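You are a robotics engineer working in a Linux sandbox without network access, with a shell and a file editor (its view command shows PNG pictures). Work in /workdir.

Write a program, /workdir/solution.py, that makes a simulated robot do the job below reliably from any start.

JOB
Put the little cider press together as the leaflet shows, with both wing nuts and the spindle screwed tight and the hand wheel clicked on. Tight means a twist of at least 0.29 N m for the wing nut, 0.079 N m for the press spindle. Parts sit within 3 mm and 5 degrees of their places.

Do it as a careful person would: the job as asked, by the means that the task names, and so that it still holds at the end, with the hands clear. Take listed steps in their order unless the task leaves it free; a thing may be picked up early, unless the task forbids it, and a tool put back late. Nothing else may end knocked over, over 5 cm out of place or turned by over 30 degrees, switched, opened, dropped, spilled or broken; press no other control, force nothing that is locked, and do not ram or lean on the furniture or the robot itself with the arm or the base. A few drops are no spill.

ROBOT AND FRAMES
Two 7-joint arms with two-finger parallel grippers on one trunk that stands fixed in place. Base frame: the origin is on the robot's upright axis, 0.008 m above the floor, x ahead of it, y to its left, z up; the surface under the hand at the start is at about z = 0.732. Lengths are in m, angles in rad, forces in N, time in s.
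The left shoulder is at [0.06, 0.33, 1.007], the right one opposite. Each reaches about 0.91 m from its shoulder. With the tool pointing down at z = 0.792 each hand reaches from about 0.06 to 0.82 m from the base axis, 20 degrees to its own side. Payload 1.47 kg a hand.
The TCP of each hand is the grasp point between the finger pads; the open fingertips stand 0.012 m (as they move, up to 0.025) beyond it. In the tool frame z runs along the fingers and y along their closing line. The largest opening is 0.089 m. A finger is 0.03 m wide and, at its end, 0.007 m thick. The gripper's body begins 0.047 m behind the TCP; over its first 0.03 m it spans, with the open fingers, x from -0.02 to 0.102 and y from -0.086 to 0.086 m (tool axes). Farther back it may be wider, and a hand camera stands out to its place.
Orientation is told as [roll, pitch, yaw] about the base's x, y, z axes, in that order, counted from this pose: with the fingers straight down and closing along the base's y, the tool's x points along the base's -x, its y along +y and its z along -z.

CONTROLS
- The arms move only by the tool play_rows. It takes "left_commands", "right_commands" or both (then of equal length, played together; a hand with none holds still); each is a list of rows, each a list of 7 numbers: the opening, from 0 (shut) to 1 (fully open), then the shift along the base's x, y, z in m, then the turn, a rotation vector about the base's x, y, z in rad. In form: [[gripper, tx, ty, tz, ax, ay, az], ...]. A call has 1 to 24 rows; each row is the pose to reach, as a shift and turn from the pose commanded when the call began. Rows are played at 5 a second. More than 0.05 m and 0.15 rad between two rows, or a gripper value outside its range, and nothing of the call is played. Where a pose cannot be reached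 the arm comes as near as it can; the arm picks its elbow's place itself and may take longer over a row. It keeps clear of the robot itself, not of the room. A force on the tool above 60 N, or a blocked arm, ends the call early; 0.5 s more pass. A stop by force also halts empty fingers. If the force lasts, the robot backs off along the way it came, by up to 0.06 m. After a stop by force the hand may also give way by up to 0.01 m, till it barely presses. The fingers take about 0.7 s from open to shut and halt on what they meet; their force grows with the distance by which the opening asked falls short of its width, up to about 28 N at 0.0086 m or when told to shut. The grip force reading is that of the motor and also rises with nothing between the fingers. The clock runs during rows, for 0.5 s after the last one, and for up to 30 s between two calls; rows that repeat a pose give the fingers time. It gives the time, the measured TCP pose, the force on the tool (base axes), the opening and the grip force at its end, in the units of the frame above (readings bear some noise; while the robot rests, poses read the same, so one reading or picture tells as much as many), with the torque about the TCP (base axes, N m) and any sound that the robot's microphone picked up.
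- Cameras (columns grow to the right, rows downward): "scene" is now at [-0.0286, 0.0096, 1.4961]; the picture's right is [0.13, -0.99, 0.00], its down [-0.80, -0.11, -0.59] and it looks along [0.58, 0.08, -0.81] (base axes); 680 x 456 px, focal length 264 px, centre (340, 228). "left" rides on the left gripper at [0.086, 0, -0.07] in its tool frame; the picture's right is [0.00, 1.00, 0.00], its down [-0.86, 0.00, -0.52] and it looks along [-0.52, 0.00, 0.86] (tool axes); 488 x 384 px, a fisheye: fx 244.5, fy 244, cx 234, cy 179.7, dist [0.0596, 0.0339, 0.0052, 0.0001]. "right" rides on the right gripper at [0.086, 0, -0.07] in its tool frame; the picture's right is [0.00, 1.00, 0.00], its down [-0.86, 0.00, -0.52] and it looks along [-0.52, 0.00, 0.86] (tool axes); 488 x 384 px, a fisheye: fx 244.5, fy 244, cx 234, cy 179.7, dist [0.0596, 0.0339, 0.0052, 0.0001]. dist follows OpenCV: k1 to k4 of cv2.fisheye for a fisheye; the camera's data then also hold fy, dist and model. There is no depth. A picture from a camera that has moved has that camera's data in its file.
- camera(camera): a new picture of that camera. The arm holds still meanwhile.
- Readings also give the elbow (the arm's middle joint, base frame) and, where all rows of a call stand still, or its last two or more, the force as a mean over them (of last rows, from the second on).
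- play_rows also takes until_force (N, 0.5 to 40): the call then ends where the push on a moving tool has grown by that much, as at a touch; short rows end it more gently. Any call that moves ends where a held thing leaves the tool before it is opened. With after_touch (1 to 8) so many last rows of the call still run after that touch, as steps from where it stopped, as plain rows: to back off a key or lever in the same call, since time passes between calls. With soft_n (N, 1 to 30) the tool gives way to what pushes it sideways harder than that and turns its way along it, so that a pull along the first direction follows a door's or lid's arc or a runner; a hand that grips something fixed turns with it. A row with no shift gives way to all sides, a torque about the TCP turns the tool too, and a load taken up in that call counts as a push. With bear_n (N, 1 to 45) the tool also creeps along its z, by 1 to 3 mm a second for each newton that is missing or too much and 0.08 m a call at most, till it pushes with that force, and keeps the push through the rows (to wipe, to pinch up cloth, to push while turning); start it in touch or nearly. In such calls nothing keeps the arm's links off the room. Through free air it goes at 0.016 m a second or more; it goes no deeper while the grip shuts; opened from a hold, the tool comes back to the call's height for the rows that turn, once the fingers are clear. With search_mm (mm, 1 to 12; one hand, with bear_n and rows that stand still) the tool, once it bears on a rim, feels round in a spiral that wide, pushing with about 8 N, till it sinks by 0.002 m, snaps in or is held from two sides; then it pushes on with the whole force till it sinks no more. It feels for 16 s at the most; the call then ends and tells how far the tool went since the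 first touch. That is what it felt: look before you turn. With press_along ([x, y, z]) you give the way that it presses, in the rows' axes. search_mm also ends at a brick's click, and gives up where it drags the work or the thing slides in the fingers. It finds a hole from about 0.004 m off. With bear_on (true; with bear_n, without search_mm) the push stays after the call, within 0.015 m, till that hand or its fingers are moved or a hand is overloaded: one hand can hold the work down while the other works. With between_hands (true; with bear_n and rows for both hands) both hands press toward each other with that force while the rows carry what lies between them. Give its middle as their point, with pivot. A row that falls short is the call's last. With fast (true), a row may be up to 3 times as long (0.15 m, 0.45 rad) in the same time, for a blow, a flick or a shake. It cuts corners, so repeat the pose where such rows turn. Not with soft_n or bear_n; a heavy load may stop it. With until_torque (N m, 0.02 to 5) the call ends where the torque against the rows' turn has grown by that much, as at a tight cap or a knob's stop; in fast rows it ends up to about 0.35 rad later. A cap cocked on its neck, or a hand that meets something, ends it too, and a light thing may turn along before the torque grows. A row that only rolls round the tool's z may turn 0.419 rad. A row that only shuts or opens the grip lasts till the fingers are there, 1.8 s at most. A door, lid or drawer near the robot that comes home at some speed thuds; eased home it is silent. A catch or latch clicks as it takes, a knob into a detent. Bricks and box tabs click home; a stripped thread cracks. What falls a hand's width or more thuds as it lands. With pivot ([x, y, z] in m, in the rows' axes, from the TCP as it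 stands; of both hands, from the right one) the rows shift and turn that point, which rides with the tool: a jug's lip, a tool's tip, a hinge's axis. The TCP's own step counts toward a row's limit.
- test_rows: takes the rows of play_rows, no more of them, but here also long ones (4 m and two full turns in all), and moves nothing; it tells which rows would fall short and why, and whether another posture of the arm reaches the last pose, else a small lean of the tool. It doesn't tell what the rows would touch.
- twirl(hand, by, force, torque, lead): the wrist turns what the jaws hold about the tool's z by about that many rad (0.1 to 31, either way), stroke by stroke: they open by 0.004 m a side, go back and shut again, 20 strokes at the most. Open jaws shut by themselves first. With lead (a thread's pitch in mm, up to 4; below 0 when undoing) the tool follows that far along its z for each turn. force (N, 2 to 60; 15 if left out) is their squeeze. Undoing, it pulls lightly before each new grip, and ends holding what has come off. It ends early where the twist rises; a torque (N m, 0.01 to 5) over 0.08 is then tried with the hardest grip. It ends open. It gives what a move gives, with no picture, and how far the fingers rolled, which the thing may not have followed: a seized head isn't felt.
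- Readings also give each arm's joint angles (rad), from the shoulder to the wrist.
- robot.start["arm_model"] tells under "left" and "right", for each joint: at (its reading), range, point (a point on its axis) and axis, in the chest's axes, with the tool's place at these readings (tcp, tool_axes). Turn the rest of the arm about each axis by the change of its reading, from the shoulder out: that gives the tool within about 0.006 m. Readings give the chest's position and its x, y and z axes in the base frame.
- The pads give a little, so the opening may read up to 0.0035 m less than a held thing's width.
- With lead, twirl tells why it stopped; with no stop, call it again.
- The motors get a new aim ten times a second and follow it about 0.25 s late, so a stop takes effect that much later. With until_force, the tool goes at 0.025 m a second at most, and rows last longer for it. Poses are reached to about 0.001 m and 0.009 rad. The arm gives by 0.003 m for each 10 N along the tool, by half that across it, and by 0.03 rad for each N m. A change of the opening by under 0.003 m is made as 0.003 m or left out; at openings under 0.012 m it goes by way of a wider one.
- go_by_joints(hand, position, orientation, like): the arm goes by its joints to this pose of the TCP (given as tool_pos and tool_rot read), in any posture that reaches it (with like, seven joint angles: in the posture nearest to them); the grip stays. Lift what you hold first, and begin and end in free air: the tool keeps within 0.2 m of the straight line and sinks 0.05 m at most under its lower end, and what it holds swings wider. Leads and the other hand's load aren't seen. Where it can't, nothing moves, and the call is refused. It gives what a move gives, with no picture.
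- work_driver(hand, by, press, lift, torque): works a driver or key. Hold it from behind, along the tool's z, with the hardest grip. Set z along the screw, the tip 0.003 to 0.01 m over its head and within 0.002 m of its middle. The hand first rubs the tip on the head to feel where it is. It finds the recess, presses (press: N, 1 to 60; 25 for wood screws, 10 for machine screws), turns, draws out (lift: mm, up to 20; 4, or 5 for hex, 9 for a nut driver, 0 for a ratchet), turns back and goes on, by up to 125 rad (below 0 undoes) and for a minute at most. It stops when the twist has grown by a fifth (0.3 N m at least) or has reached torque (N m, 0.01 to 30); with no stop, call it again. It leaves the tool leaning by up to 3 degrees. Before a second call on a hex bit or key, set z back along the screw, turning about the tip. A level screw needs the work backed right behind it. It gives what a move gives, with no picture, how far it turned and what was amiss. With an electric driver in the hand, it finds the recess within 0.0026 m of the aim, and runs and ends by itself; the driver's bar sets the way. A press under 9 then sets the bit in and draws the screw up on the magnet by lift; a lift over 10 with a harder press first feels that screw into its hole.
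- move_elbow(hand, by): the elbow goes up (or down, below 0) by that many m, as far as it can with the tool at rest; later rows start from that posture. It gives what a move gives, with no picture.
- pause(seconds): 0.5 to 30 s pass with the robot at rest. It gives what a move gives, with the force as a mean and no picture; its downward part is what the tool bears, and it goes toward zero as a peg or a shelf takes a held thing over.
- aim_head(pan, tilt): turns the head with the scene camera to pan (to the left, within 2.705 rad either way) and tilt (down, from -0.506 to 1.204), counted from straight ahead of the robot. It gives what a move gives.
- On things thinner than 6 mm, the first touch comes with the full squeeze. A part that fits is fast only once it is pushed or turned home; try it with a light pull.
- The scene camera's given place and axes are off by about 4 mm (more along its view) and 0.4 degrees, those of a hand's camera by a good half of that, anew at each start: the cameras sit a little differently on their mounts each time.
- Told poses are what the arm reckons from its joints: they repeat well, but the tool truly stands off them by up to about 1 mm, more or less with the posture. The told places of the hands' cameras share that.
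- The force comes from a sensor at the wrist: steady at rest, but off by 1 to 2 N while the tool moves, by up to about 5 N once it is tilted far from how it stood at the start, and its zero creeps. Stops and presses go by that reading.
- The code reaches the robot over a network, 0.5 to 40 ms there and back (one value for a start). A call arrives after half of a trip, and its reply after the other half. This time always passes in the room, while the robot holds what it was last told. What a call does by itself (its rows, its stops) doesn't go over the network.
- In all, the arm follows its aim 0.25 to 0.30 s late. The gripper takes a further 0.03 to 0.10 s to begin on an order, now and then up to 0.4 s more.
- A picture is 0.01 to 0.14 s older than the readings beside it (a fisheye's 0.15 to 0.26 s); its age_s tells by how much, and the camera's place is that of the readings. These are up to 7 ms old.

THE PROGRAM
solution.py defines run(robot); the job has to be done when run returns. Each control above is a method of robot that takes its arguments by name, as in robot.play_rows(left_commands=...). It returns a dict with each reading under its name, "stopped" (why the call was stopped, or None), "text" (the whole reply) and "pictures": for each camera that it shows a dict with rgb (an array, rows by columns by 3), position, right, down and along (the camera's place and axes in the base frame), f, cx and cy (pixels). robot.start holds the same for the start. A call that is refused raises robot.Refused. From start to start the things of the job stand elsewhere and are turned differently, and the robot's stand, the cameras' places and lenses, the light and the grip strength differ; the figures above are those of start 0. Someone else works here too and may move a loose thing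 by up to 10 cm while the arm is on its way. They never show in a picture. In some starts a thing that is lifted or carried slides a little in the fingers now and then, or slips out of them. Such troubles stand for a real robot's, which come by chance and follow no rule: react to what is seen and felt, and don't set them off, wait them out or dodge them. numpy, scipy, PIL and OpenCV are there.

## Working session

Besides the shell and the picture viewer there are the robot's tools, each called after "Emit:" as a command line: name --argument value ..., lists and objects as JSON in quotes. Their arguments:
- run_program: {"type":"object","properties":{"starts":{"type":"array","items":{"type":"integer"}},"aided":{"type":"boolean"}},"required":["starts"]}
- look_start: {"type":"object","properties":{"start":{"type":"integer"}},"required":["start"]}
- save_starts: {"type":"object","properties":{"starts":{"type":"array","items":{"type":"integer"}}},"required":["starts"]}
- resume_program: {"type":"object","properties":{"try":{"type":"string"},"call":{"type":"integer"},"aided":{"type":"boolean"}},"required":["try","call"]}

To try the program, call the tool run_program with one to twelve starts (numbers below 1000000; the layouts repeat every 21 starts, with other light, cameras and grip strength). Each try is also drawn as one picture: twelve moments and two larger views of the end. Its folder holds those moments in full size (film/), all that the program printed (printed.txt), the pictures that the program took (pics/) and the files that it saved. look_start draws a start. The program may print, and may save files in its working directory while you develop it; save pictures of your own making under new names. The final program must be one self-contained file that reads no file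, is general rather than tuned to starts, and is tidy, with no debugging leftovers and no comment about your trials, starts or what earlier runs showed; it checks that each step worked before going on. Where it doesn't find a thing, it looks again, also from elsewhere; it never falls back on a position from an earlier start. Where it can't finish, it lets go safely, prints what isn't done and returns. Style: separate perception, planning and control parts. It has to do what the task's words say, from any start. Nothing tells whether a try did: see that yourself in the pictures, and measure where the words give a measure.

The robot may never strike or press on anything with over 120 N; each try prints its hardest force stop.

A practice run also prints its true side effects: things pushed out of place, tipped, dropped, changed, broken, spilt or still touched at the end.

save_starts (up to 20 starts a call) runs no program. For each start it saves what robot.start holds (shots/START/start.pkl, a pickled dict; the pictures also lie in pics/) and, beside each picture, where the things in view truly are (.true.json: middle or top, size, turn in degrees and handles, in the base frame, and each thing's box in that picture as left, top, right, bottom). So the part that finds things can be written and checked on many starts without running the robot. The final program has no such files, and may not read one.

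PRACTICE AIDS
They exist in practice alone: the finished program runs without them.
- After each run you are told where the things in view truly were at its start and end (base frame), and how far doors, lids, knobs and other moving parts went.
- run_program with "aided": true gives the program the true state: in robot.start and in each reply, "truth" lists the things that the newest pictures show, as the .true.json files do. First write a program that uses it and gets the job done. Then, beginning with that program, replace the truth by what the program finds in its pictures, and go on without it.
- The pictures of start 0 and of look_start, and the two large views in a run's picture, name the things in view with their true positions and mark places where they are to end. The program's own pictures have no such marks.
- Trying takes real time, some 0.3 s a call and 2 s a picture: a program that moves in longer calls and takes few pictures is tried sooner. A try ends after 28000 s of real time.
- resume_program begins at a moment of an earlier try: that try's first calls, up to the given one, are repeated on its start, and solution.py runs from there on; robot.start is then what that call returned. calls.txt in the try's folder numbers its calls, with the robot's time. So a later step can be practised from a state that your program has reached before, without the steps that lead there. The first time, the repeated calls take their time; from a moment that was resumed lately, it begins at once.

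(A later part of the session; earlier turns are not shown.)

```bash
cd /workdir && cat src/80_job.py
```

```text
# ======================================================================================
# The job
# ======================================================================================

class Job(Crew):
    """The steps of the leaflet."""

    def __init__(self, robot):
        super().__init__(robot)
        self.unconfirmed = None
        self.drags = 0

    def draw_pan_near(self):
        """Draws the pan to where both arms reach all of it, clearing its track first."""
        layout = self.layout
        place, track, blockers = plan_pan_place(layout, [hand.kinematics.shoulder for hand in self.hands.values()])
        for thing in blockers:
            self.lay_aside(thing, [track])
        plans = {side: plan_drag(layout, hand.kinematics, place) for side, hand in self.hands.items()}
        side = max(plans, key=lambda side: plans[side][0])
        if norm(place - layout.pan) > 0 and plans[side][0] > -9 and self.drags < 3:
            self.drags += 1
            self.hand(side).drag_pan(*plans[side][1:], place)
        self.gauge()

    def plan(self, thing, options, places_for, depth):
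        """A hand and its plan to bring the thing with one of the grasps to one of the places for its side, or None."""
        for side in self.sides_for(thing.position):
            plan = plan_transfer(self.layout, self.hands[side].kinematics, thing, options, places_for(side), depth)
            if plan:
                return self.hand(side), plan
        return None, None

    def relocate(self, thing, keep_clear):
        """Lays the thing onto a free place, the right way up if it can; tells whether a hand could take it."""
        self.locate(thing)
        for options, rest in ((grasps, thing.kind.rest), (rough_grasps, thing.kind.rest), (rough_grasps, as_it_lies(thing))):
            hand, plan = self.plan(thing, options(thing), functools.partial(spare_places, self.layout, thing, rest, keep_clear), 0.01)
            if plan:
                hand.pick(thing, plan.grasp)
                hand.set_down(plan.place)
                return True
        return False

    def lay_aside(self, thing, keep_clear=()):
        """Lays the thing onto a free place; neighbours that keep the fingers from it go first."""
        if not self.relocate(thing, keep_clear) and not any(
                self.relocate(other, keep_clear) and self.relocate(thing, keep_clear)
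                for other in neighbours(self.layout, thing)):
            raise Surprise(f"the {thing.name} cannot be taken")

    def part_for(self, seat):
        """The part that is meant for the seat: the nearest of its kind when the seat's turn comes."""
        shoulders = [hand.kinematics.shoulder for hand in self.hands.values()]
        thing = min(self.layout.named(seat.name), key=lambda thing: (
            thing.seat is not seat, min(norm(thing.position - shoulder) for shoulder in shoulders)))
        thing.seat = seat
        return thing

    def fetch(self, thing):
        """Takes the part; returns the hand and the pose on the pan to which it can bring the part."""
        layout, seat = self.layout, thing.seat
        for _ in range(4):
            self.locate(thing)
            hand, plan = self.plan(thing, grasps(thing), lambda side: [layout.pan @ place for place in seat.places], seat.depth)
            if plan:
                place = inverse(layout.pan) @ plan.place
                hand.pick(thing, plan.grasp)
                return hand, place
            self.lay_aside(thing)
        raise Trouble(f"the {thing.name} cannot be brought to its place")

    def mount(self, seat):
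        """Sets a part into its seat and sees that it sits there."""
        layout, thing = self.layout, self.part_for(seat)
        if thing is not self.unconfirmed:
            if layout.leaning_staves() and norm(thing.middle[:2] - layout.pan[:2, 3]) < 0.03:
                self.lay_aside(thing)
                self.right_staves()
            hand, place = self.fetch(thing)
            for listener in self.hands.values():
                listener.sounds = ""
            hand.insert(seat, place)
            self.unconfirmed = hand.release()
        self.confirm(thing)

    def confirm(self, thing):
        """Looks whether the part that was just let go sits in its seat, and how the staves stand."""
        layout, seat = self.layout, thing.seat
        views = self.working.look_at(thing.middle, 0.2, 2)
        layout.follow_pan(views, (thing.shape, thing.frame))
        self.unconfirmed = None
        home = flat((layout.pan @ seat.frame)[:3, 3], heading(thing.frame[:3, 0]))
        fit = layout.fit_in_seat(views, thing, home, thing.frame)
        if not is_seated(fit, home, seat):
            thing.frame, thing.lost = fit.frame, fit.support < 0.3
            layout.follow_staves(views)
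            raise Trouble(f"the {thing.name} does not sit in its place")
        layout.note_mounted(thing, fit.frame)
        if thing.name in BASKET:
            layout.follow_staves(views)

    def right_staves(self):
        """Stands up the staves that lean in their slots, as far as the fingers get at them."""
        layout = self.layout
        for _ in range(3):
            plans = [(side, plan_righting(layout, hand.kinematics, stave), stave)
                     for side, hand in self.hands.items() for stave in layout.leaning_staves()]
            righted = []
            for side, grasp, stave in plans:
                if grasp and stave not in righted:
                    self.hand(side).enclose(grasp)
                    stave.frame = stave.seat.frame
                    righted.append(stave)
            if not righted:
                return
            views = self.working.look_at(carry(layout.pan, righted[-1].middle), 0.22, 3)
            layout.follow_pan(views)
            layout.follow_staves(views)

    def screw_tight(self):
        """Screws the part that was mounted last down onto the beam."""
        layout, part = self.layout, self.layout.mounted[-1]
        thread, foot = THREADS[part.name], shift(*part.seat.frame[:2, 3], BEAM_TOP)

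        def turning(hand):
            return plan_turning(hand.kinematics, layout.pan @ foot @ turn(Z, heading(part.frame[:3, 0])), thread)

        def sight(views):
            layout.follow_pan(views)
            fit = fit_screw(views, part.shape, layout.pan @ foot)
            if fit.support < 0.3:
                raise Surprise(f"the {part.name} is not where it was")
            part.frame = inverse(layout.pan) @ fit.frame

        hand = max(self.hands.values(), key=lambda hand: turning(hand)[1] + 0.15 * (hand is self.working))
        self.hand(hand.side).travel(raised(turning(hand)[0], HOVER + 0.005), thread.opening)
        sight([hand.look()])
        tool = turning(hand)[0]
        hand.travel(raised(tool, HOVER))
        hand.screw_tight(part, tool)
        sight(hand.look_at((layout.pan @ foot)[:3, 3], 0.18, 2))
        if abs(part.position[2] - BEAM_TOP) > 3 * MM:
            raise Trouble(f"the {part.name} is tight but not down on the beam")
        part.frame = foot @ turn(Z, heading(part.frame[:3, 0]))

    def click_wheel_on(self):
        """Presses the wheel home, unless it has clicked as it was set on."""
        layout, wheel = self.layout, self.layout.mounted[-1]
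        if not any(hand.has_clicked() for hand in self.hands.values()):
            hand = self.hand("right")
            hand.press_on(carry(layout.pan @ wheel.frame, Z * WHEEL_HUB), (15, 25, 35, 45, 45))
            if not hand.has_clicked():
                raise Trouble("the wheel does not click on")

    def steps(self):
        yield "looking the table over", self.survey
        yield "drawing the pan near", self.draw_pan_near
        for seat in SEATS:
            yield f"mounting the {seat.name}", functools.partial(self.mount, seat)
            if seat.name in BASKET:
                yield "standing the staves upright", self.right_staves
            if seat.name in THREADS:
                yield f"screwing the {seat.name} tight", self.screw_tight
        yield "clicking the wheel on", self.click_wheel_on

    def put_back(self, hand):
        """Lays the hand's load onto a free place or, if it gets to none, back where it was taken."""
        load, layout = hand.load, self.layout
        places = spare_places(layout, load, load.kind.rest, (), hand.side) + [hand.taken_from]
        tools = [place @ inverse(load.frame) for place in places]
        scores = rate_places(layout.relief(), hand.kinematics, tools, [hand.grasp.release] * len(tools), 0.01)
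        for best in np.argsort(-scores[:-1]):
            if scores[best] > -9 and hand.can_reach(raised(tools[best], 0.02)):
                return hand.set_down(places[best])
        return hand.set_down(places[-1])

    def recover(self, trouble):
        """Empties the hands and, after a surprise, looks again at everything."""
        for hand in self.hands.values():
            if lowest(hand.pose, hand.points()) < self.layout.table + 0.25:
                hand.rise(HOVER)
            if hand.load is not None:
                self.put_back(hand)
        if isinstance(trouble, Surprise) and self.layout.things:
            self.take_stock()

    def persist(self, step, attempts=6):
        """Does a step, trying again after a trouble; tells whether it is done."""
        trouble = None
        for _ in range(attempts):
            try:
                if trouble is not None:
                    self.recover(trouble)
                step()
                return True
            except Trouble as new_trouble:
                print(f"Trouble: {new_trouble}.")
                trouble = new_trouble
        return False

    def withdraw(self):
        self.recover(None)
        for hand in self.hands.values():
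            hand.park()


def run(robot):
    job = Job(robot)
    steps = list(job.steps())
    while steps and job.persist(steps[0][1]):
        steps.pop(0)
    if not job.persist(job.withdraw):
        print("The hands could not be withdrawn.")
    if steps:
        print("Not done: " + "; ".join(dict.fromkeys(label for label, _ in steps)) + ".")
    else:
        print("The cider press is put together.")
```

```bash
cd /workdir && cat src/72_hand.py src/78_lookout.py src/64_layout.py
```

```text
class Hand(Arm):
    """An arm that knows the table, and what it holds."""

    def __init__(self, robot, side, readings, layout):
        super().__init__(robot, side, readings)
        self.layout = layout
        self.load = None
        self.grasp = None
        self.taken_from = None
        self.first_hold = None
        self.held_width = 0.0
        sign = 1 if side == "left" else -1
        self.parking = tool_pose((0.33, sign * 0.56, 1.06), PI + sign * 0.7)
        self.junction = tool_pose((0.42, sign * 0.3, 1.1), PI)

    def points(self):
        if self.load is None:
            return load_points(self.asked)
        return load_points(self.grasp.width, self.load.shape, self.load.frame)

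    def play(self, poses, **options):
        reply = super().play(poses, **options)
        if self.load is not None and (self.opening < self.held_width / 2 or "left the tool" in str(reply["stopped"])):
            thing, self.load = self.load, None
            thing.frame, thing.lost = self.pose @ thing.frame, True
            self.layout.things.append(thing)
            raise Trouble(f"the {thing.name} has slipped out of the fingers")
        return reply

    def is_near(self, goal):
        twist = difference(self.pose, goal)
        return norm(twist[:3]) < 5 * MM and norm(twist[3:]) < 0.04

    def height_over(self, goal):
        return self.pose[2, 3] - goal[2, 3]

    def route(self, goal):
        """A free way to the goal, if need be by way of the junction."""
        plan = functools.partial(plan_route, self.kinematics, self.layout.relief(), points=self.points())
        try:
            return plan(self.pose, self.roll, goal)
        except Shortfall:
            roll = self.kinematics.postures([self.junction])[0][0, 6]
            return plan(self.pose, self.roll, self.junction) + plan(self.junction, roll, goal)

    def follow(self, path, **options):
        """Runs through poses that should be free."""
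        reply = self.play(path, **options)
        if reply["stopped"] or norm(self.force) > 15:
            raise Surprise(f"the {self.side} hand met something on its way")

    def travel(self, goal, opening=None):
        """Goes to the goal clear of everything, feeling its way once it is down among the loose things."""
        if opening is not None:
            self.asked = min(self.asked, opening)
        points, lofty = self.points(), self.layout.table + CRUISE - 0.02
        if abs(self.joints[2]) > 0.45:
            path = self.route(goal)
            for index in np.nonzero(self.layout.relief().room(path, points, 0.035) > 17 * MM)[0]:
                if lowest(path[index], points) > lofty:
                    self.follow(path[:index + 1] + [path[index]])
                    self.raise_elbow()
                    break
        for _ in range(3):
            path = self.route(goal)
            brisk = list(path)
            while len(brisk) > 1 and above(brisk[-2], goal) and lowest(brisk[-1], points) < lofty:
                brisk.pop()
            self.follow(brisk + brisk[-1:])
            if len(brisk) < len(path) and self.is_near(brisk[-1]):
                self.follow(straight(self.pose, goal, 0.02), until_force=7)
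            if self.is_near(goal):
                break
        else:
            raise Shortfall(f"the {self.side} arm falls short")
        if opening is not None and opening > self.asked:
            self.grip(opening)

    def rise(self, height, step=0.02):
        self.play(straight(self.pose, raised(self.pose, height), step) + [raised(self.pose, height)])

    def lower(self, goal, force, beyond=0.0, step=2.5 * MM):
        """Feels its way down to the goal, or so far beyond it, and returns how far above the goal it stopped."""
        self.move(raised(goal, -beyond), step, until_force=force)
        return self.height_over(goal)

    def park(self):
        if not self.is_near(self.parking):
            self.travel(self.parking)

    def look_at(self, target, distance, count, variety=0.5):
        """Pictures of the target from several sides."""
        views = []
        for goal in viewpoints(self.layout, self.kinematics, self.pose, target, distance, count + 2, variety):
            if len(views) < count:
                with contextlib.suppress(Shortfall):
                    self.travel(goal, None if self.load else FULL_OPENING)
                    views.append(self.look())
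        if not views:
            raise Trouble(f"the {self.side} camera finds no place to look from")
        return views

    def can_reach(self, goal):
        try:
            return bool(self.route(goal))
        except Shortfall:
            return False

    def pick(self, thing, grasp):
        """Takes the thing, after a last look from right above."""
        self.travel(raised(grasp.tool, HOVER), grasp.opening)
        thing.doubtful = True
        shape = thing.shape.amid(thing.frame, self.layout.around(thing))
        view = self.look()
        fit = fit_resting([view], thing.kind, thing.frame, 1.5 * MM, (6, 4, 3, 2, 1.5), shape)
        if fit.support < 0.25:
            thing.lost = True
            raise Trouble(f"the {thing.name} is not where it was")
        goal = level_change(thing.frame, fit.frame) @ grasp.tool
        thing.frame = fit.frame
        self.settle_at(raised(goal, HOVER - 0.012), tolerance=0.8 * MM)
        if self.lower(goal, 5) > 2 * MM:
            raise Surprise(f"the fingers met something on their way to the {thing.name}")
        self.settle_at(goal, tolerance=0.9 * MM)
        if not -grasp.slack < self.grip(0) - grasp.width < 4 * MM:
            self.grip(grasp.opening)
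            thing.lost = True
            raise Trouble(f"the fingers did not get hold of the {thing.name}")
        thing.colour = colour_of(view, thing.shape, thing.frame)
        self.layout.things.remove(thing)
        self.first_hold = shift(y=-(inverse(self.pose) @ goal)[1, 3]) @ inverse(self.pose) @ thing.frame
        self.taken_from, thing.frame = thing.frame, self.first_hold
        self.load, self.grasp, self.held_width = thing, grasp, self.opening
        self.rise(HOVER - 0.01)

    def release(self):
        """Lets go of the load, rises clear of it and returns it at the pose where it was left."""
        thing, self.load = self.load, None
        thing.frame = self.pose @ thing.frame
        self.layout.things.append(thing)
        self.grip(self.grasp.release)
        self.rise(HOVER)
        return thing

    def check_hold(self):
        """Looks how the load now sits in the fingers, and returns the picture."""
        view = self.look()
        fit = fit_held(view, self.load.shape, self.first_hold)
        if fit.support > 0.25:
            self.load.frame = fit.frame
        return view

    def set_down(self, place):
        self.travel(raised(place @ inverse(self.load.frame), 0.02))
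        self.check_hold()
        goal = place @ inverse(self.load.frame)
        if self.lower(goal, 4, 8 * MM) > 3 * MM:
            self.lower(goal, 6, 8 * MM)
        thing = self.release()
        thing.frame = raised(thing.frame, place[2, 3] - thing.position[2])

    def insert(self, seat, place):
        """Guides the load into its seat; place is the pose on the pan at which it is to be let go."""
        layout, enough = self.layout, min(seat.depth / 2, 7.5 * MM)
        self.travel(raised(layout.pan @ place @ inverse(self.load.frame), seat.depth + APPROACH))
        for attempt in range(4):
            view = self.check_hold()
            layout.follow_pan([view], (self.load.shape, view.tool @ self.load.frame))
            goal = layout.pan @ place @ inverse(self.load.frame)
            self.settle_at(raised(goal, seat.depth + 4 * MM), self.load.position)
            unloaded = self.force
            entered = self.feel_in(goal, max(enough, seat.depth - seat.fall - 8.5 * MM))
            if self.height_over(goal) > enough + seat.fall and (entered or attempt > 1):
                self.rest(8, bear_n=10, search_mm=4, press_along=[0, 0, -1])
            if -4.5 * MM < self.height_over(goal) <= enough + seat.fall:
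                if self.height_over(goal) > enough:
                    self.settle_at(raised(goal, self.height_over(goal) + 1.5 * MM))
                return self.centre(place) if seat.roomy else self.ease_off(unloaded)
            self.rise(seat.depth + APPROACH - self.height_over(goal), 0.01)
        raise Trouble(f"the {self.load.name} does not go in")

    def feel_in(self, goal, rim):
        """Lowers the tool toward the goal and tells whether it got below the rim, a height over the goal.

        Where the load catches, it is lifted a little and tried again close beside that spot.
        """
        unloaded = self.force
        self.lower(goal, 5, 8 * MM, 1.5 * MM)
        pushed = heading(self.force - unloaded)
        for sixth in (0, 1, -1, 2, -2, 3):
            if self.height_over(goal) > rim:
                aim = moved(goal, 1.3 * MM * bearing(pushed + sixth * PI / 3))
                self.settle_at(raised(aim, self.height_over(goal) + 3 * MM), self.load.position)
                self.lower(aim, 5, 8 * MM, 1.5 * MM)
        return self.height_over(goal) <= rim

    def centre(self, place):
        """Looks how far the load, down in its seat, is off its place on the pan, and shifts it there."""
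        layout, load = self.layout, self.load
        for _ in range(3):
            view = self.look()
            layout.follow_pan([view], (load.shape, view.tool @ load.frame))
            home = layout.pan @ place
            shape = load.shape.amid(home, layout.around(load, home[:3, 3]))
            fit = fit_resting([view], load.kind, home, 2 * MM, shape=shape)
            goal = moved(self.pose, (home - fit.frame)[:3, 3] * (1, 1, 0))
            if fit.support < 0.3 or norm(goal - self.pose) < 0.7 * MM:
                break
            self.settle_at(raised(goal, 2 * MM), load.position)
            self.settle_at(goal, load.position)

    def drag_pan(self, first, last, place):
        """Draws the pan to the place with shut fingers inside its ring, from the first tool pose to the last."""
        self.travel(first, 0)
        stopped = self.move(last, 2.5 * MM, bear_n=3)["stopped"]
        self.layout.pan = moved(place, (self.pose - last)[:3, 3] * (1, 1, 0))
        self.move(moved(self.pose, (0 if stopped else 0.02) * unit(first[:3, 3] - last[:3, 3]) + 0.004 * Z), 0.01)
        if stopped:
            raise Surprise("the pan did not slide all the way")

    def enclose(self, grasp):
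        """Closes the fingers to the grasp's width for a moment."""
        self.travel(raised(grasp.tool, HOVER - 0.012), grasp.opening)
        if self.lower(grasp.tool, 3) < 2 * MM:
            self.settle_at(grasp.tool)
            for opening in (grasp.width + 0.012, grasp.width + 0.005, grasp.width, grasp.width + 0.008):
                self.grip(opening)
        self.rise(HOVER)

    def screw_tight(self, part, tool):
        """Screws the part, which stands under the tool pose, home by half turns until it is tight."""
        thread = THREADS[part.name]
        if self.lower(tool, 4) > 2 * MM:
            raise Trouble(f"the fingers do not get down around the {part.name}")
        self.settle_at(tool)
        for _ in range(24):
            if self.roll_left < 1.5:
                self.wind_back(tool[:3, 3])
            zero = self.torque[2]
            self.grip(thread.gap)
            reply = self.twist(min(PI, self.roll_left - 1.0), MM, until_torque=thread.onset)
            tight = bool(reply["stopped"]) and self.tighten(thread, zero)
            self.grip(thread.opening)
            if tight:
                return self.rise(HOVER)
            self.wind_back(tool[:3, 3])
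        raise Trouble(f"the {part.name} does not get tight")

    def tighten(self, thread, zero):
        """Grips firmly, turns on in small steps and tells whether the part then takes the thread's full twist."""
        if thread.lag:
            self.twist(-thread.lag, hold=1)
            self.grip(0)
        twists, spare = [], thread.spare
        while len(twists) < 40 and self.roll_left > 0.03:
            self.twist(0.024, hold=2)
            twists.append(self.torque[2] - zero)
            steady = sum(twists[-4:]) / 4
            if steady >= thread.twist or spare < thread.spare:
                spare -= 1
            if spare < 0 or twists[-1] > thread.twist + 0.3:
                return True
            if len(twists) >= 10 and steady < thread.onset / 2:
                break
        return False

    def wind_back(self, centre):
        """Turns the open hand back by half a turn, if the wrist has the room for it."""
        yaw, angle = tilt_and_yaw(self.pose)[1], PI * (self.roll_left + PI < 2 * ROLL_LIMIT)
        self.play([tool_pose(centre, yaw + angle * min(i / 11, 1)) for i in range(1, 13)], fast=True)

    def has_clicked(self):
        return "snap" in self.sounds or "click" in self.sounds

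    def press_on(self, top, forces):
        """Presses down on a point with shut fingers, harder and harder until a click is heard."""
        tools = [tool_pose(top + Z * fingertip(0), yaw) for yaw in AROUND]
        scores = rate_places(self.layout.relief(), self.kinematics, [raised(tool, 0.01) for tool in tools], [0] * len(tools), 0)
        tool = tools[int(np.argmax(scores - [norm(difference(self.pose, tool)[3:]) for tool in tools]))]
        self.travel(raised(tool, 0.02), 0)
        self.lower(tool, 3, 0.01)
        self.sounds = ""
        for force in forces:
            if not self.has_clicked():
                self.rest(8, bear_n=force)
        self.rise(HOVER)


AREA = (0.18, -0.62), (1.0, 0.8)
SURVEY = {"right": [(0.45, -0.36, 0.0), (0.68, -0.33, 0.0), (0.64, -0.1, 0.3), (0.42, -0.08, 0.3)],
          "left": [(0.45, 0.5, 0.0), (0.66, 0.36, 0.0), (0.45, 0.25, 0.0)]}


class Crew:
    """Both hands, one of them at work at a time, and the ways in which they look for things."""

    def __init__(self, robot):
        self.layout, readings = Layout(), dict(robot.start)
        self.hands = {side: Hand(robot, side, readings, self.layout) for side in ("left", "right")}
        self.working = self.hands["right"]

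    def hand(self, side):
        """The hand of that side, with the other one out of its way."""
        self.hands["left" if side == "right" else "right"].park()
        self.working = self.hands[side]
        return self.working

    def sides_for(self, position):
        return ("left", "right") if position[1] > 0 else ("right", "left")

    def look_at(self, target, distance, count):
        return self.hand(self.sides_for(target)[0]).look_at(target, distance, count)

    def overview(self):
        """Looks the whole table over; at first this also shows roughly how the cameras sit."""
        views = []
        for side, stations in SURVEY.items():
            hand, own = self.hand(side), []
            for goal in filter(hand.can_reach, (tool_pose((x, y, 1.02), PI + yaw, 0.54) for x, y, yaw in stations)):
                hand.travel(goal, FULL_OPENING)
                own.append(hand.look())
            correction = calibrate(own)[0] if own and self.layout.pan is None else np.eye(4)
            hand.correction = hand.correction @ correction
            views += [view.with_camera(view.frame @ correction) for view in own]
        return Overview(views, *AREA, 2 * MM)

    def survey(self):
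        """Finds everything on the table for the first time."""
        layout, overview = self.layout, self.overview()
        fit = find_pan(overview)
        if fit.support < 0.4:
            raise Trouble("the pan is not to be seen")
        layout.pan, layout.table = fit.frame, fit.frame[2, 3]
        layout.things = [Thing(KINDS["leaflet"], find_leaflet(overview, layout.pan))]
        for name in ("rack", "board", "hoop", "ram", "plate", "beam", "wheel", "spindle", "nut", "nut"):
            frame = search(overview, KINDS[name], layout.table, layout.vacancy())[0].frame
            layout.things.append(Thing(KINDS[name], frame, RACK if name == "rack" else None))
            if name == "rack":
                layout.things += [Thing(KINDS["stave"], frame @ pocket) for pocket in POCKETS]
        for thing in layout.things[1:]:
            thing.colour = colour_of(best_views(overview.views, thing.middle)[0], thing.shape, thing.frame)

    def take_stock(self):
        """Looks the table over again and follows whatever has moved."""
        layout, overview = self.layout, self.overview()
        layout.pan = find_press(overview, layout.press(), layout.pan).frame
        for thing in layout.things:
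            if thing.name in PARTS + ("board",) and not thing.lost:
                views, shape = best_views(overview.views, thing.position), thing.shape.amid(thing.frame, layout.around(thing))
                if fit_resting(views, thing.kind, thing.frame, shape=shape).support < 0.28:
                    thing.frame = search(overview, thing.kind, layout.table, layout.vacancy([thing]))[0].frame
                    thing.doubtful = True

    def inspect(self, thing):
        """Looks at a thing from close by and tells whether it is there."""
        return self.layout.refit(self.look_at(thing.middle, thing.kind.distance, 2), thing, thing.frame)

    def locate(self, thing):
        """Makes sure of where a thing is. If it is gone, searches around its place and then all over the table."""
        if not thing.lost and (not thing.doubtful or self.inspect(thing)):
            return
        layout, centre = self.layout, np.array([*thing.middle[:2], self.layout.table + 0.03])
        frame, score = layout.hunt(self.look_at(centre, 0.28, 3), thing, centre[:2] - 0.18, centre[:2] + 0.18)
        if score < 0.45:
            frame, score = max((frame, score), layout.hunt(self.overview().views, thing, *AREA), key=lambda find: find[1])
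        if score > 0.25:
            middle = carry(frame, thing.shape.middle)
            views = self.look_at(middle, thing.kind.distance, 3)
            frame, score = layout.hunt(views, thing, middle[:2] - 0.03, middle[:2] + 0.03)
            if score > 0.25 and layout.refit(views, thing, frame):
                return
        raise Trouble(f"the {thing.name} is not to be found")

    def gauge(self):
        """Finds exactly how both cameras sit and where the bare pan stands."""
        layout = self.layout
        for side in ("right", "left"):
            hand = self.hand(side)
            views = hand.look_at(layout.pan[:3, 3] + Z * RING_TOP, 0.25, 4, 3)
            rough = fit_pose(views, PAN, layout.pan, [8 * MM, 8 * MM, MM, 0, 0, 0.06], (14, 10, 6, 4, 3)).frame
            correction = calibrate(views, rough)[0]
            views = [view.with_camera(view.frame @ correction) for view in views]
            fit = fit_pose(views, PAN, rough, [2 * MM, 2 * MM, 2 * MM, 0, 0, 0.02], (4, 3, 2, 1.5))
            if fit.support < 0.45:
                raise Surprise("the pan is not where it should be")
            hand.correction = hand.correction @ correction
            layout.pan, layout.table = fit.frame, fit.frame[2, 3]


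class Layout:
    """What is known of the table: the pan, the parts mounted on it, and everything else."""

    def __init__(self):
        self.table = 0.742
        self.pan = None
        self.mounted = []
        self.things = []

    def named(self, name):
        return [thing for thing in self.things if thing.name == name]

    def leaning_staves(self):
        return [part for part in self.mounted if part.name == "stave" and part.tilt > 0.038]

    def press(self, without=()):
        """The shape of the pan with all that is mounted on it."""
        shape = Shape().join(PAN)
        for part in self.mounted:
            if part not in without:
                shape.join(part.shape, part.frame, edges=part.name not in ("nut", "plate"))
        return shape

    def follow_pan(self, views, newcomer=None):
        """Refits the pan in the pictures; a newcomer is the shape and pose of a part that hides some of it."""
        guess, shape = raised(self.pan, self.table - self.pan[2, 3]), self.press()
        if newcomer is not None:
            shape.join(newcomer[0], inverse(guess) @ newcomer[1], edges=False)
        fit = fit_press(views, shape, guess)
        if fit.support < 0.25:
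            raise Surprise("the pan is not where it was")
        self.pan = fit.frame

    def follow_staves(self, views):
        """Finds how each mounted stave leans, if the pictures show it."""
        for stave in self.mounted:
            if stave.name == "stave":
                fit = self.fit_in_seat(views, stave, self.pan @ stave.seat.frame)
                if fit.support > 0.3 and fit.count > 50:
                    self.note_mounted(stave, fit.frame)

    def fit_in_seat(self, views, part, home, *others):
        surroundings = Shape().join(self.press([part]), self.pan, edges=False)
        return fit_seated(views, part.shape, home, surroundings, [*others, *(home @ way for way in part.seat.faults)])

    def note_mounted(self, part, frame):
        """Notes a part as standing in its seat; its height there is better known than pictures tell it."""
        frame = inverse(self.pan) @ (frame if part.name == "stave" else aligned(frame, Z))
        part.frame = raised(frame, part.seat.frame[2, 3] - frame[2, 3])
        if part in self.things:
            self.things.remove(part)
            self.mounted.append(part)

    def placed(self, without=(), press=True):
        placed = [(thing.shape, thing.frame) for thing in self.things if thing not in without and not thing.lost]
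        if press and self.pan is not None:
            placed.append((self.press(), self.pan))
        return placed

    def relief(self, without=(), press=True):
        """The height map; while the pan is not found, anything as high as its posts may stand anywhere."""
        return Relief(self.table + (POST_TOP if self.pan is None else 0), self.placed(without, press))

    def around(self, thing, point=None):
        """The thing's neighbours, or those it would have at a point, as a shape that may hide a part of it."""
        shape, point = Shape(), thing.position if point is None else point
        for other, frame in self.placed([thing]):
            if norm(frame[:2, 3] - point[:2]) < 0.2:
                shape.join(other, frame, edges=False)
        return shape

    def refit(self, views, thing, guess):
        """Fits a loose thing in close pictures and tells whether it is there."""
        fit = fit_closely(views, thing.kind, guess, self.table, self.around(thing, guess[:3, 3]))
        thing.lost = fit.support < 0.3
        if not thing.lost:
            flipped = thing.name == "stave" and fit.frame[2, 2] < 0
            thing.frame, thing.doubtful = fit.frame @ END_OVER_END if flipped else fit.frame, False
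        return not thing.lost

    def hunt(self, views, thing, low, high):
        """The likeliest pose of a missing part between two corners on the table, and its score."""
        known, fellows = Shape(), Shape()
        for shape, frame in self.placed([thing], press=False) + [(PAN, self.pan)] + [
                (part.shape, self.pan @ part.frame) for part in self.mounted]:
            known.join(shape, frame)
            if shape is thing.shape:
                fellows.join(shape, frame)
        return Hunt(views, thing, known, fellows, self.relief([thing])).run(low, high)

    def vacancy(self, without=()):
        """A test whether a thing's middle can be at a point, clear of all that is known and higher than the board."""
        relief = self.relief(without)
        small = [thing.middle for thing in self.things if thing.kind.tint and thing not in without and not thing.lost]
        return lambda point: (relief.room([shift(*point[:2], self.table + 0.012)], np.zeros((1, 3)))[0] >= 0
                              and all(norm(point[:2] - middle[:2]) > 0.015 for middle in small))
```

```bash
cd /workdir && cat tmp/t20.py tmp/t16.py tmp/x_drop.py dev/dbg.py; cat src/35_kinds.py
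```

```text
import sys; sys.path.insert(0,'/workdir/tmp'); sys.path.insert(0,'/workdir/dev')
from t17 import *
def plans(L,K,t):
    for nm,options, rest in (('exact',grasps, t.kind.rest), ('rough',rough_grasps, t.kind.rest), ('lies',rough_grasps, as_it_lies(t))):
        for side in (("left", "right") if t.position[1] > 0 else ("right", "left")):
            o=options(t); p=plan_transfer(L,K[side],t,o,spare_places(L,t,rest,(),side),.01)
            if p:
                h=inverse(p.grasp.tool)@t.frame
                return ' '.join(map(str,(nm,side,'w %.0f o %.0f cost %.1f score %.1f'%(p.grasp.width*1000,p.grasp.opening*1000,p.grasp.cost,p.score),'mid',(carry(h,t.shape.middle)*1000).round(),'axis',h[:3,2],'tilts %.0f %.0f'%tuple(np.degrees(angle_between(f[:3,2],-Z)) for f in (p.grasp.tool,p.place@inverse(h))))))
if __name__=='__main__':
  for run in sys.argv[1:]:
    run=run.split('/')[-1]; K=state(sorted(glob.glob(f'/workdir/runs/{run}/state*.pk'))[1][14:])[1]
    for rec in recs(f'/workdir/runs/{run}/finds.pk'):
        L,t,vs,c,T=case(run,rec); hv,fr=hover(run,rec[0][0],t.name); t.colour=colour_of(hv,t.shape,fr)
        if len(vs)>4: continue
        f,s=L.hunt(vs,t,c,c+.36); ok=L.refit(vs,t,f)
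        print(run,rec[0][0],'%.2f d%.0f'%(s,norm(t.middle-T['centre'])*1000),ok and plans(L,K,t),flush=True)
  L,K,s=state('032_start39/state0746.pk'); print(plans(L,K,L.named('nut')[0]))
import sys; sys.path.insert(0,'/workdir/tmp'); sys.path.insert(0,'/workdir/dev')
from v import *
def recs(path):
    if not os.path.exists(path): return []
    f=open(path,'rb'); out=[]
    while True:
        try: out.append(pickle.load(f))
        except EOFError: return out
def case(run,rec):
    tags,corner,name,haunts,(table,pan,mounted,things)=rec; L=Layout(); L.table,L.pan=table,pan
    mk=lambda n,f: Thing(KINDS[n],f,RACK if n=='rack' else None)
    L.mounted=[mk(*t) for t in mounted]; L.things=[mk(*t) for t in things]
    for p in L.mounted: p.seat = min((s for s in SEATS if s.name == p.name), key=lambda s: norm(s.frame[:3, 3] - p.position))
    t=mk(name,shift(*(corner+.18),.9)); t.lost=True; t.haunts=haunts; L.things.append(t)
    vs=[lv(f'/workdir/runs/{run}/{n}.pkl') for n in tags]
    known=[x.middle for x in L.things if x is not t]+[carry(pan,x.middle) for x in L.mounted]
    T=[x for n in tags for x in pickle.load(open(f'/workdir/runs/{run}/{n}.pkl','rb'))['truth'] if name in x['name']]
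    T=max(T,key=lambda x:min(norm(x['centre']-k) for k in known)) if T else None
    return L,t,vs,corner,T
if __name__=='__main__':
  ims=[]
  for run in sys.argv[1:]:
    run=run.split('/')[-1]; txt=open(f'/workdir/runs/{run}/printed.txt').read().split('\n')
    for rec in recs(f'/workdir/runs/{run}/finds.pk'):
        L,t,vs,c,T=case(run,rec)
        print(run,[l for l in txt if 'find '+rec[0][0] in l][0].strip()[5:],'| from',((c+.18)*1000).round(),'true',(np.array(T['centre'])*1000).round(),T['tilt'])
        v=max(vs,key=lambda v:v.merit(np.array([T['centre']]))[0]); u=v.project(T['centre']).astype(int); im=cv2.getRectSubPix((255*(v.d['rgb'][...,::-1]/255.)**.65).astype(np.uint8),(170,170),tuple(map(float,u))); ims.append(cv2.resize(im,None,fx=1.5,fy=1.5))
  tile(ims,5,'/workdir/tmp/a.png')
import random as _random
_rng = _random.Random()
_travel = Hand.travel
_plan = {"drop": None}
def _drop_travel(self, goal, opening=None):
    if self.load is not None and _plan["drop"] is not None:
        share, _plan["drop"] = _plan["drop"], None
        path = self.route(goal); way = np.array([norm((p - goal)[:2, 3]) for p in path]); k = max(1, int(np.argmax(way <= (1 - share) * way[0])))
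        if k > 6: self.follow(path[:k - 5] + [path[k - 6]]); path = path[k - 5:]; k = 5
        ref = self.pose; wide = min(1, (self.held_width + 0.01) / FULL_OPENING)
        rows = [[0 if i < k - 1 else wide, *map(float, difference(ref, p))] for i, p in enumerate(path[:k + 1])]
        r = self.call("play_rows", **{f"{self.side}_commands": rows}); self.asked = wide * FULL_OPENING
        thing, self.load = self.load, None
        thing.frame, thing.lost = self.pose @ thing.frame, True
        self.layout.things.append(thing); print("   DROP %.2f at" % share, thing.position * 1000)
        raise Trouble(f"the {thing.name} has slipped out of the fingers")
    return _travel(self, goal, opening)
Hand.travel = _drop_travel
_find = Layout.find
def _dbg_find(self, overview, thing):
    _depth[0] += 1
    try: F = _find(self, overview, thing)
    finally: _depth[0] -= 1
    tags = [v.tag for v in overview.views]
    _pk.dump((tags, overview.corner, thing.name, thing.haunts, [self.table, self.pan, [(t.name, t.frame) for t in self.mounted], [(t.name, t.frame) for t in self.things if t is not thing and not t.lost]]), open("finds.pk", "ab"))
    print("   find", tags[0], *["%.2f %s tilt %.0f;" % (f.support, (carry(f.frame, thing.shape.middle) * 1000).round(), np.degrees(angle_between(f.frame[:3, 2], Z))) for f in F[:2]])
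    return F
Layout.find = _dbg_find
def run(robot):
    _rng.seed(int(abs(robot.start["right_tool_pos"][0]) * 1e4 + robot.start["pictures"]["scene"]["rgb"].sum()))
    job = Job(robot); steps = list(job.steps()); n = 0
    chosen = _rng.sample(range(12), 4)
    for label, step in steps:
        if label == "mounting the stave":
            if n in chosen: _plan["drop"] = _rng.uniform(0.05, 1)
            n += 1
        if label == "mounting the beam": break
        if not job.persist(step, 4): print("FAILED", label); break
    job.persist(job.withdraw); _final(robot)
import pickle as _pk, time as _time, sys as _sys
np.set_printoptions(precision=1, suppress=True, linewidth=200)
_call, _look = Arm.call, Arm.look
_count = [0]; _t0 = _time.time(); _state = {}
def _dbg_call(self, control, **a):
    try: r = _call(self, control, **a)
    finally: _count[0] += 1
    notes = [l for l in r["text"].split("\n") if (l.split(":")[0] not in r or l.startswith(("stopped", "heard"))) and "joints allow" not in l and l != "taken" and "as much as was asked" not in l and not l.startswith("truth")]
    for l in notes:
        if "push on the tool grew" not in l and "force grew" not in l and "torque grew" not in l and "it sank and bears" not in l: print(f"   #{_count[0]} {self.side[0]} !", l[:330])
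    if control != "camera": _pk.dump((_count[0], self.side, control, a, self.pose, self.joints, self.force, self.torque, self.opening, r["stopped"], [l for l in r["text"].split("\n") if l.split(":")[0] not in r]), open("calls.pk", "ab"))
    if "search_mm" in a: print("   #%d search z %.1f" % (_count[0], self.pose[2, 3] * 1000))
    if r.get("truth"): _state["truth"] = r["truth"]
    return r
def _dbg_look(self):
    v = _look(self); v.tag = f"v{_count[0]:04d}{self.side[0]}"
    _pk.dump(dict(frame=v.frame, tool=v.tool, opening=v.opening, picture=v.picture, correction=self.correction, truth=_state.get("truth")), open(v.tag + ".pkl", "wb"))
    return v
_init = View.__init__
def _dbg_init(self, picture, *a, **k):
    _init(self, picture, *a, **k); self.picture = picture
View.__init__ = _dbg_init
Arm.call, Arm.look = _dbg_call, _dbg_look
def say(a, tag=""):
    print(f"#{_count[0]}", tag, "p", a.pose[:3, 3] * 1000, "F", a.force, "T", (a.torque*100).round(), "w %.1f" % (a.opening * 1000), "gf", a._reading("grip_force"))
def show(tag, f):
    fr = getattr(f, "frame", f)
    print(tag, fr[:3, 3] * 1000, "x", (fr[:3, 0] * 1000).round(), "z", (fr[:3, 2] * 1000).round(), "" if fr is f else "sup %.2f n %d" % (f.support, f.count))
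_depth = [0]
def _trace_fit(name, guess_at):
    inner = globals()[name]
    def outer(*a, **k):
        _depth[0] += 1
        try: f = inner(*a, **k)
        finally: _depth[0] -= 1
        if not _depth[0]:
            vs = a[0] if isinstance(a[0], list) else [a[0]] if isinstance(a[0], View) else []
            g = f[0] if isinstance(f, list) and f else f
            if isinstance(g, Fit):
                d = difference(a[guess_at], g.frame) if guess_at is not None else None
                print("  ", name, a[1].name if len(a) > 1 and isinstance(a[1], Kind) else "", *[getattr(v, "tag", "?") for v in vs], "sup %.2f n %d" % (g.support, g.count), "at", g.frame[:3, 3] * 1000,
                      *(["d", d[:3] * 1000, np.degrees(d[3:])] if d is not None else ["scores", [round(x.score, 2) for x in f]] if isinstance(f, list) else []))
                _pk.dump((name, [getattr(v, "tag", "?") for v in vs], a[1].name if len(a) > 1 and isinstance(a[1], Kind) else None, a[guess_at] if guess_at is not None else None, g.frame, g.support), open("fits.pk", "ab"))
        return f
    globals()[name] = outer
for _n, _g in (("fit_pose", 2), ("fit_resting", 2), ("fit_closely", 2), ("fit_held", 2), ("fit_press", 2), ("fit_seated", 2), ("fit_screw", 2), ("find_press", 2), ("search", None), ("find_pan", None)):
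    _trace_fit(_n, _g)
def _trace(cls, name, after):
    inner = getattr(cls, name)
    def outer(self, *a, **k):
        r = inner(self, *a, **k); after(self, a, k, r); return r
    setattr(cls, name, outer)
_trace(Hand, "lower", lambda h, a, k, r: print("   #%d lower %.0fN left %.1f dxy" % (_count[0], a[1], r * 1000), (h.pose[:2, 3] - a[0][:2, 3]) * 1000, "F", h.force))
_trace(Arm, "grip", lambda h, a, k, r: a[0] == 0 and not _state.get("screwing") and print("   #%d shut %.1f F" % (_count[0], r * 1000), h.force, "tilt %.0f" % np.degrees(angle_between(h.pose[:3, 2], -Z))))
_screw, _twist = Hand.screw_tight, Arm.twist
def _dbg_screw(self, *a):
    _state["screwing"] = log = []
    log.append("")
    try: return _screw(self, *a)
    finally: print("   twists", *log, "tilt %.1f" % np.degrees(angle_between(self.pose[:3, 2], -Z))); _state["screwing"] = None
def _dbg_twist(self, angle, *a, **k):
    r = _twist(self, angle, *a, **k); _state.get("screwing", []).append(("S" if angle > .1 else "") + "%.0f" % (self.torque[2] * 100)); return r
Hand.screw_tight, Arm.twist = _dbg_screw, _dbg_twist
_fs = Layout.follow_staves
def _dbg_fs(self, views):
    _depth[0] += 1
    try: _fs(self, views)
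    finally: _depth[0] -= 1
    print("   leans", *["%d:%.0f" % (SLOTS.index(p.seat.frame) if False else round((np.degrees(heading(p.seat.frame[:3, 3])) - 15) / 30) % 12, np.degrees(difference(np.eye(4), inverse(p.seat.frame) @ p.frame)[4]) if False else np.degrees(p.frame[:3, 2] @ p.seat.frame[:3, 0])) for p in self.mounted if p.name == "stave"], "| true", _true_leans())
Layout.follow_staves = _dbg_fs
def _true_parts():
    T = _state.get("truth") or []; t = [t for t in T if t["name"] == "press pan"]
    if not t: return []
    t = t[0]; a = np.radians(t["yaw"]); P = flat(np.array([*t["centre"][:2], t["foot_top_z"][0]]) + 0.0115 * bearing(a + PI / 2), a)
    return [(t["name"].split()[-1], carry(inverse(P), t["centre"]) * 1000, t.get("tilt")) for t in T if t["name"] != "press pan"]
def _true_leans():
    return [(round((np.degrees(heading(c)) - 15) / 30) % 12, round(norm(c[:2]), 1), tilt) for n, c, tilt in _true_parts() if n == "stave" and norm(c[:2]) < 125 and tilt >= 2]
_trace(Hand, "enclose", lambda h, a, k, r: print("   #%d enclosed" % _count[0]))
_trace(Arm, "raise_elbow", lambda h, a, k, r: print("   #%d elbow %s %.2f" % (_count[0], h.side[0], h.joints[2])))
_trace(Arm, "ease_off", lambda h, a, k, r: norm((h.force - a[0])[:2]) > 1 and print("   #%d eased" % _count[0], h.force - a[0]))
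_calibrate = calibrate
def calibrate(*a):
    c, s = _calibrate(*a); print("   calibrate", difference(np.eye(4), c) * 1000, "%.2f" % s); return c, s
if "Job" in globals():
    _steps = Job.steps
    def _dbg_steps(self):
        for label, step in _steps(self):
            if any(w in label for w in globals().get("SKIP", ())): continue
            def wrapped(label=label, step=step):
                if "upright" in label: return step()
                h = self.hands["left"]; print("== #%d %s t=%.0f real=%.0f" % (_count[0], label, h.readings.get("time", 0), _time.time() - _t0), flush=True)
                _pk.dump(dict(layout=[self.layout.table, self.layout.pan, [(t.name, t.frame) for t in self.layout.mounted], [(t.name, t.frame, t.doubtful, t.lost) for t in self.layout.things]],
                              hands={s: (h.correction, h.asked) for s, h in self.hands.items()}, readings={k: v for k, v in h.readings.items() if k != "pictures"}, label=label, start={k: h.robot.start[k] for k in ("arm_model", "chest position", "chest axes")}), open("state%04d.pk" % _count[0], "wb"))
                return step()
            yield label, wrapped
    Job.steps = _dbg_steps
    _run = run
    def run(robot):
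        _run(robot); _final(robot)
def _final(robot):
    if _state.get("truth"):
        _state["truth"] = robot.camera(camera="scene")["truth"]
        print("FINAL", _true_leans(), sum(n == "stave" and abs(norm(c[:2]) - 66) < 3 for n, c, _ in _true_parts()), *[f"{n} {c} {t}" for n, c, t in _true_parts() if n != "stave"])
    print("." * 2250)
class Kind:
    """One sort of thing as it rests on a level surface.

    rest is its pose over that surface, and levels are the heights of the edges that mark it from
    above. These look the same after a turn by period (0 if it is round), and twins are the changes
    of pose that they hardly tell apart. A small part may also lie on the board or, with one of its
    slants, against it; its tint weighs red, green and blue so that it stands out against wood.
    After a fall the thing may also lie on its other faces. It is best looked at from its distance.
    """

    def __init__(self, name, shape, levels, period, rest=SAME, tint=None, twins=(SAME,), slants=(SAME,), faces=()):
        self.name, self.shape, self.levels, self.period = name, shape, levels, period
        self.rest, self.tint, self.twins, self.slants, self.faces = rest, tint, twins, slants, faces
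        self.distance = 0.19 if tint else 0.26


def turns(count, period=2 * PI):
    return [turn(Z, period * i / count) for i in range(count)]


END_OVER_END = shift(z=STAVE_LENGTH) @ turn(Y, PI)
LYING = turn(Y, PI / 2) @ turn(Z, PI / 2)
STEEL, BRASS = (-1.0, 0.0, 1.0), (-0.4, 1.4, -1.0)
KINDS = {kind.name: kind for kind in [
    Kind("pan", PAN, [RING_TOP], PI / 6, twins=turns(6, PI)),
    Kind("leaflet", LEAFLET, [0.004], 2 * PI),
    Kind("rack", FULL_RACK, [0.03, 0.11], PI),
    Kind("board", BOARD, [BOARD_HEIGHT, BLOCK_TOP], 2 * PI),
    Kind("stave", STAVE, [STAVE_LENGTH], PI, faces=[turn(Y, PI / 2), LYING]),
    Kind("hoop", HOOP, [HOOP_HEIGHT], 0),
    Kind("ram", RAM, [0.02, RAM_HEIGHT], 0, faces=[turn(Y, 1.7)]),
    Kind("plate", PLATE, [0.005, PLATE_HEIGHT], 0),
    Kind("beam", BEAM, [BEAM_HEIGHT], PI),
    Kind("wheel", WHEEL, [WHEEL_HEIGHT], 0, tint=STEEL),
    Kind("spindle", SPINDLE, [0.016], 2 * PI, shift(z=COLLAR_RADIUS) @ LYING, STEEL,
         [np.eye(4), shift(z=COLLAR_HEIGHT) @ turn(Y, PI)], [turn(X, pitch) for pitch in (-0.5, -0.25, 0, 0.25, 0.5)]),
    Kind("nut", NUT, [0.011], 2 * PI, shift(z=0.009) @ LYING, BRASS,
         slants=[turn(X, pitch) @ turn(Z, roll) for pitch in (-0.3, 0, 0.3, 0.55) for roll in (-0.3, 0, 0.3)])]}


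PARTS = ("plate", "hoop", "ram", "beam", "nut", "spindle", "wheel")
BASKET = ("stave", "hoop", "ram")


class Thing:
    """A thing at a pose. It is doubtful until it has been seen from close by, and lost if it is not there."""

    def __init__(self, kind, frame, shape=None):
        self.kind, self.frame, self.shape = kind, frame, shape or kind.shape
        self.doubtful, self.lost = kind.name in PARTS, False
        self.seat, self.colour = None, None

    @property
    def name(self):
        return self.kind.name

    @property
    def position(self):
        return self.frame[:3, 3]

    @property
    def middle(self):
        return carry(self.frame, self.shape.middle)

    @property
    def tilt(self):
        return angle_between(self.frame[:3, 2], Z)


class Seat:
    """Where a part comes to rest on the pan, and in how many turns about its axis it may.

    The hand guides it in by depth; if the fingers get no further, it may be let go higher by its fall.
    It may then stand at up to the given tilt. Faults are changes of pose by which it is apt to be off.
    A roomy seat does not centre the part by itself.
    """

    def __init__(self, name, frame, count, depth, fall=0.0, tilt=0.06, faults=(), roomy=False):
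        self.name, self.frame, self.depth, self.fall = name, frame, depth, fall
        self.tilt, self.faults, self.roomy = tilt, faults, roomy
        self.places = [frame @ around for around in turns(count)]


class Thread:
    """How a part is screwed home.

    It has count grips all round, for fingertips at the height above the beam. The fingers clear it at
    the opening and drive it at the gap, where it trails them by the angle lag. A twist over onset shows
    that it has run down; it is then turned on until it takes the full twist, and by spare steps more.
    """

    def __init__(self, count, height, opening, gap, lag, onset, twist, spare):
        self.count, self.height, self.opening, self.gap, self.lag = count, height, opening, gap, lag
        self.onset, self.twist, self.spare = onset, twist, spare


BEAM_TOP = SHOULDER + BEAM_HEIGHT
LEANING = [turn(Y, lean) for lean in (-0.08, -0.04, 0.04, 0.08)]
COCKED = [shift(z=0.008) @ turn(around[:3, 0], 0.1) for around in turns(6)]
PLATE_SEAT = Seat("plate", shift(z=PAN_FLOOR + MM), 8, 0.015, faults=COCKED, roomy=True)
STAVE_SEATS = [Seat("stave", SLOTS[k], 2, 0.016, tilt=0.125, faults=LEANING)
               for k in (0, 11, 5, 6, 1, 10, 4, 7, 2, 9, 3, 8)]
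HOOP_SEAT = Seat("hoop", flat(Z * 0.112, PI / 12), 12, 0.018, fall=0.006, faults=COCKED)
RAM_SEAT = Seat("ram", shift(z=0.036), 12, 0.098, roomy=True)
BEAM_SEAT = Seat("beam", shift(z=SHOULDER), 2, POST_TOP - SHOULDER)
NUT_SEATS = [Seat("nut", shift(x, 0, POST_TOP - 0.006), 24, 0.006, tilt=0.125) for x in (-POST_OFFSET, POST_OFFSET)]
SPINDLE_SEAT = Seat("spindle", shift(z=BEAM_TOP + 0.009), 24, 0.022, tilt=0.125)
WHEEL_SEAT = Seat("wheel", shift(z=BEAM_TOP + COLLAR_HEIGHT), 12, 0.014)
SEATS = [PLATE_SEAT, *STAVE_SEATS, HOOP_SEAT, RAM_SEAT, BEAM_SEAT, *NUT_SEATS, SPINDLE_SEAT, WHEEL_SEAT]
THREADS = {"nut": Thread(2, 0.0155, 0.07, 0.024, 0.52, 0.15, 0.38, 5),
           "spindle": Thread(24, 0.004, 0.05, 0.0, 0.0, 0.08, 0.15, 2)}
```

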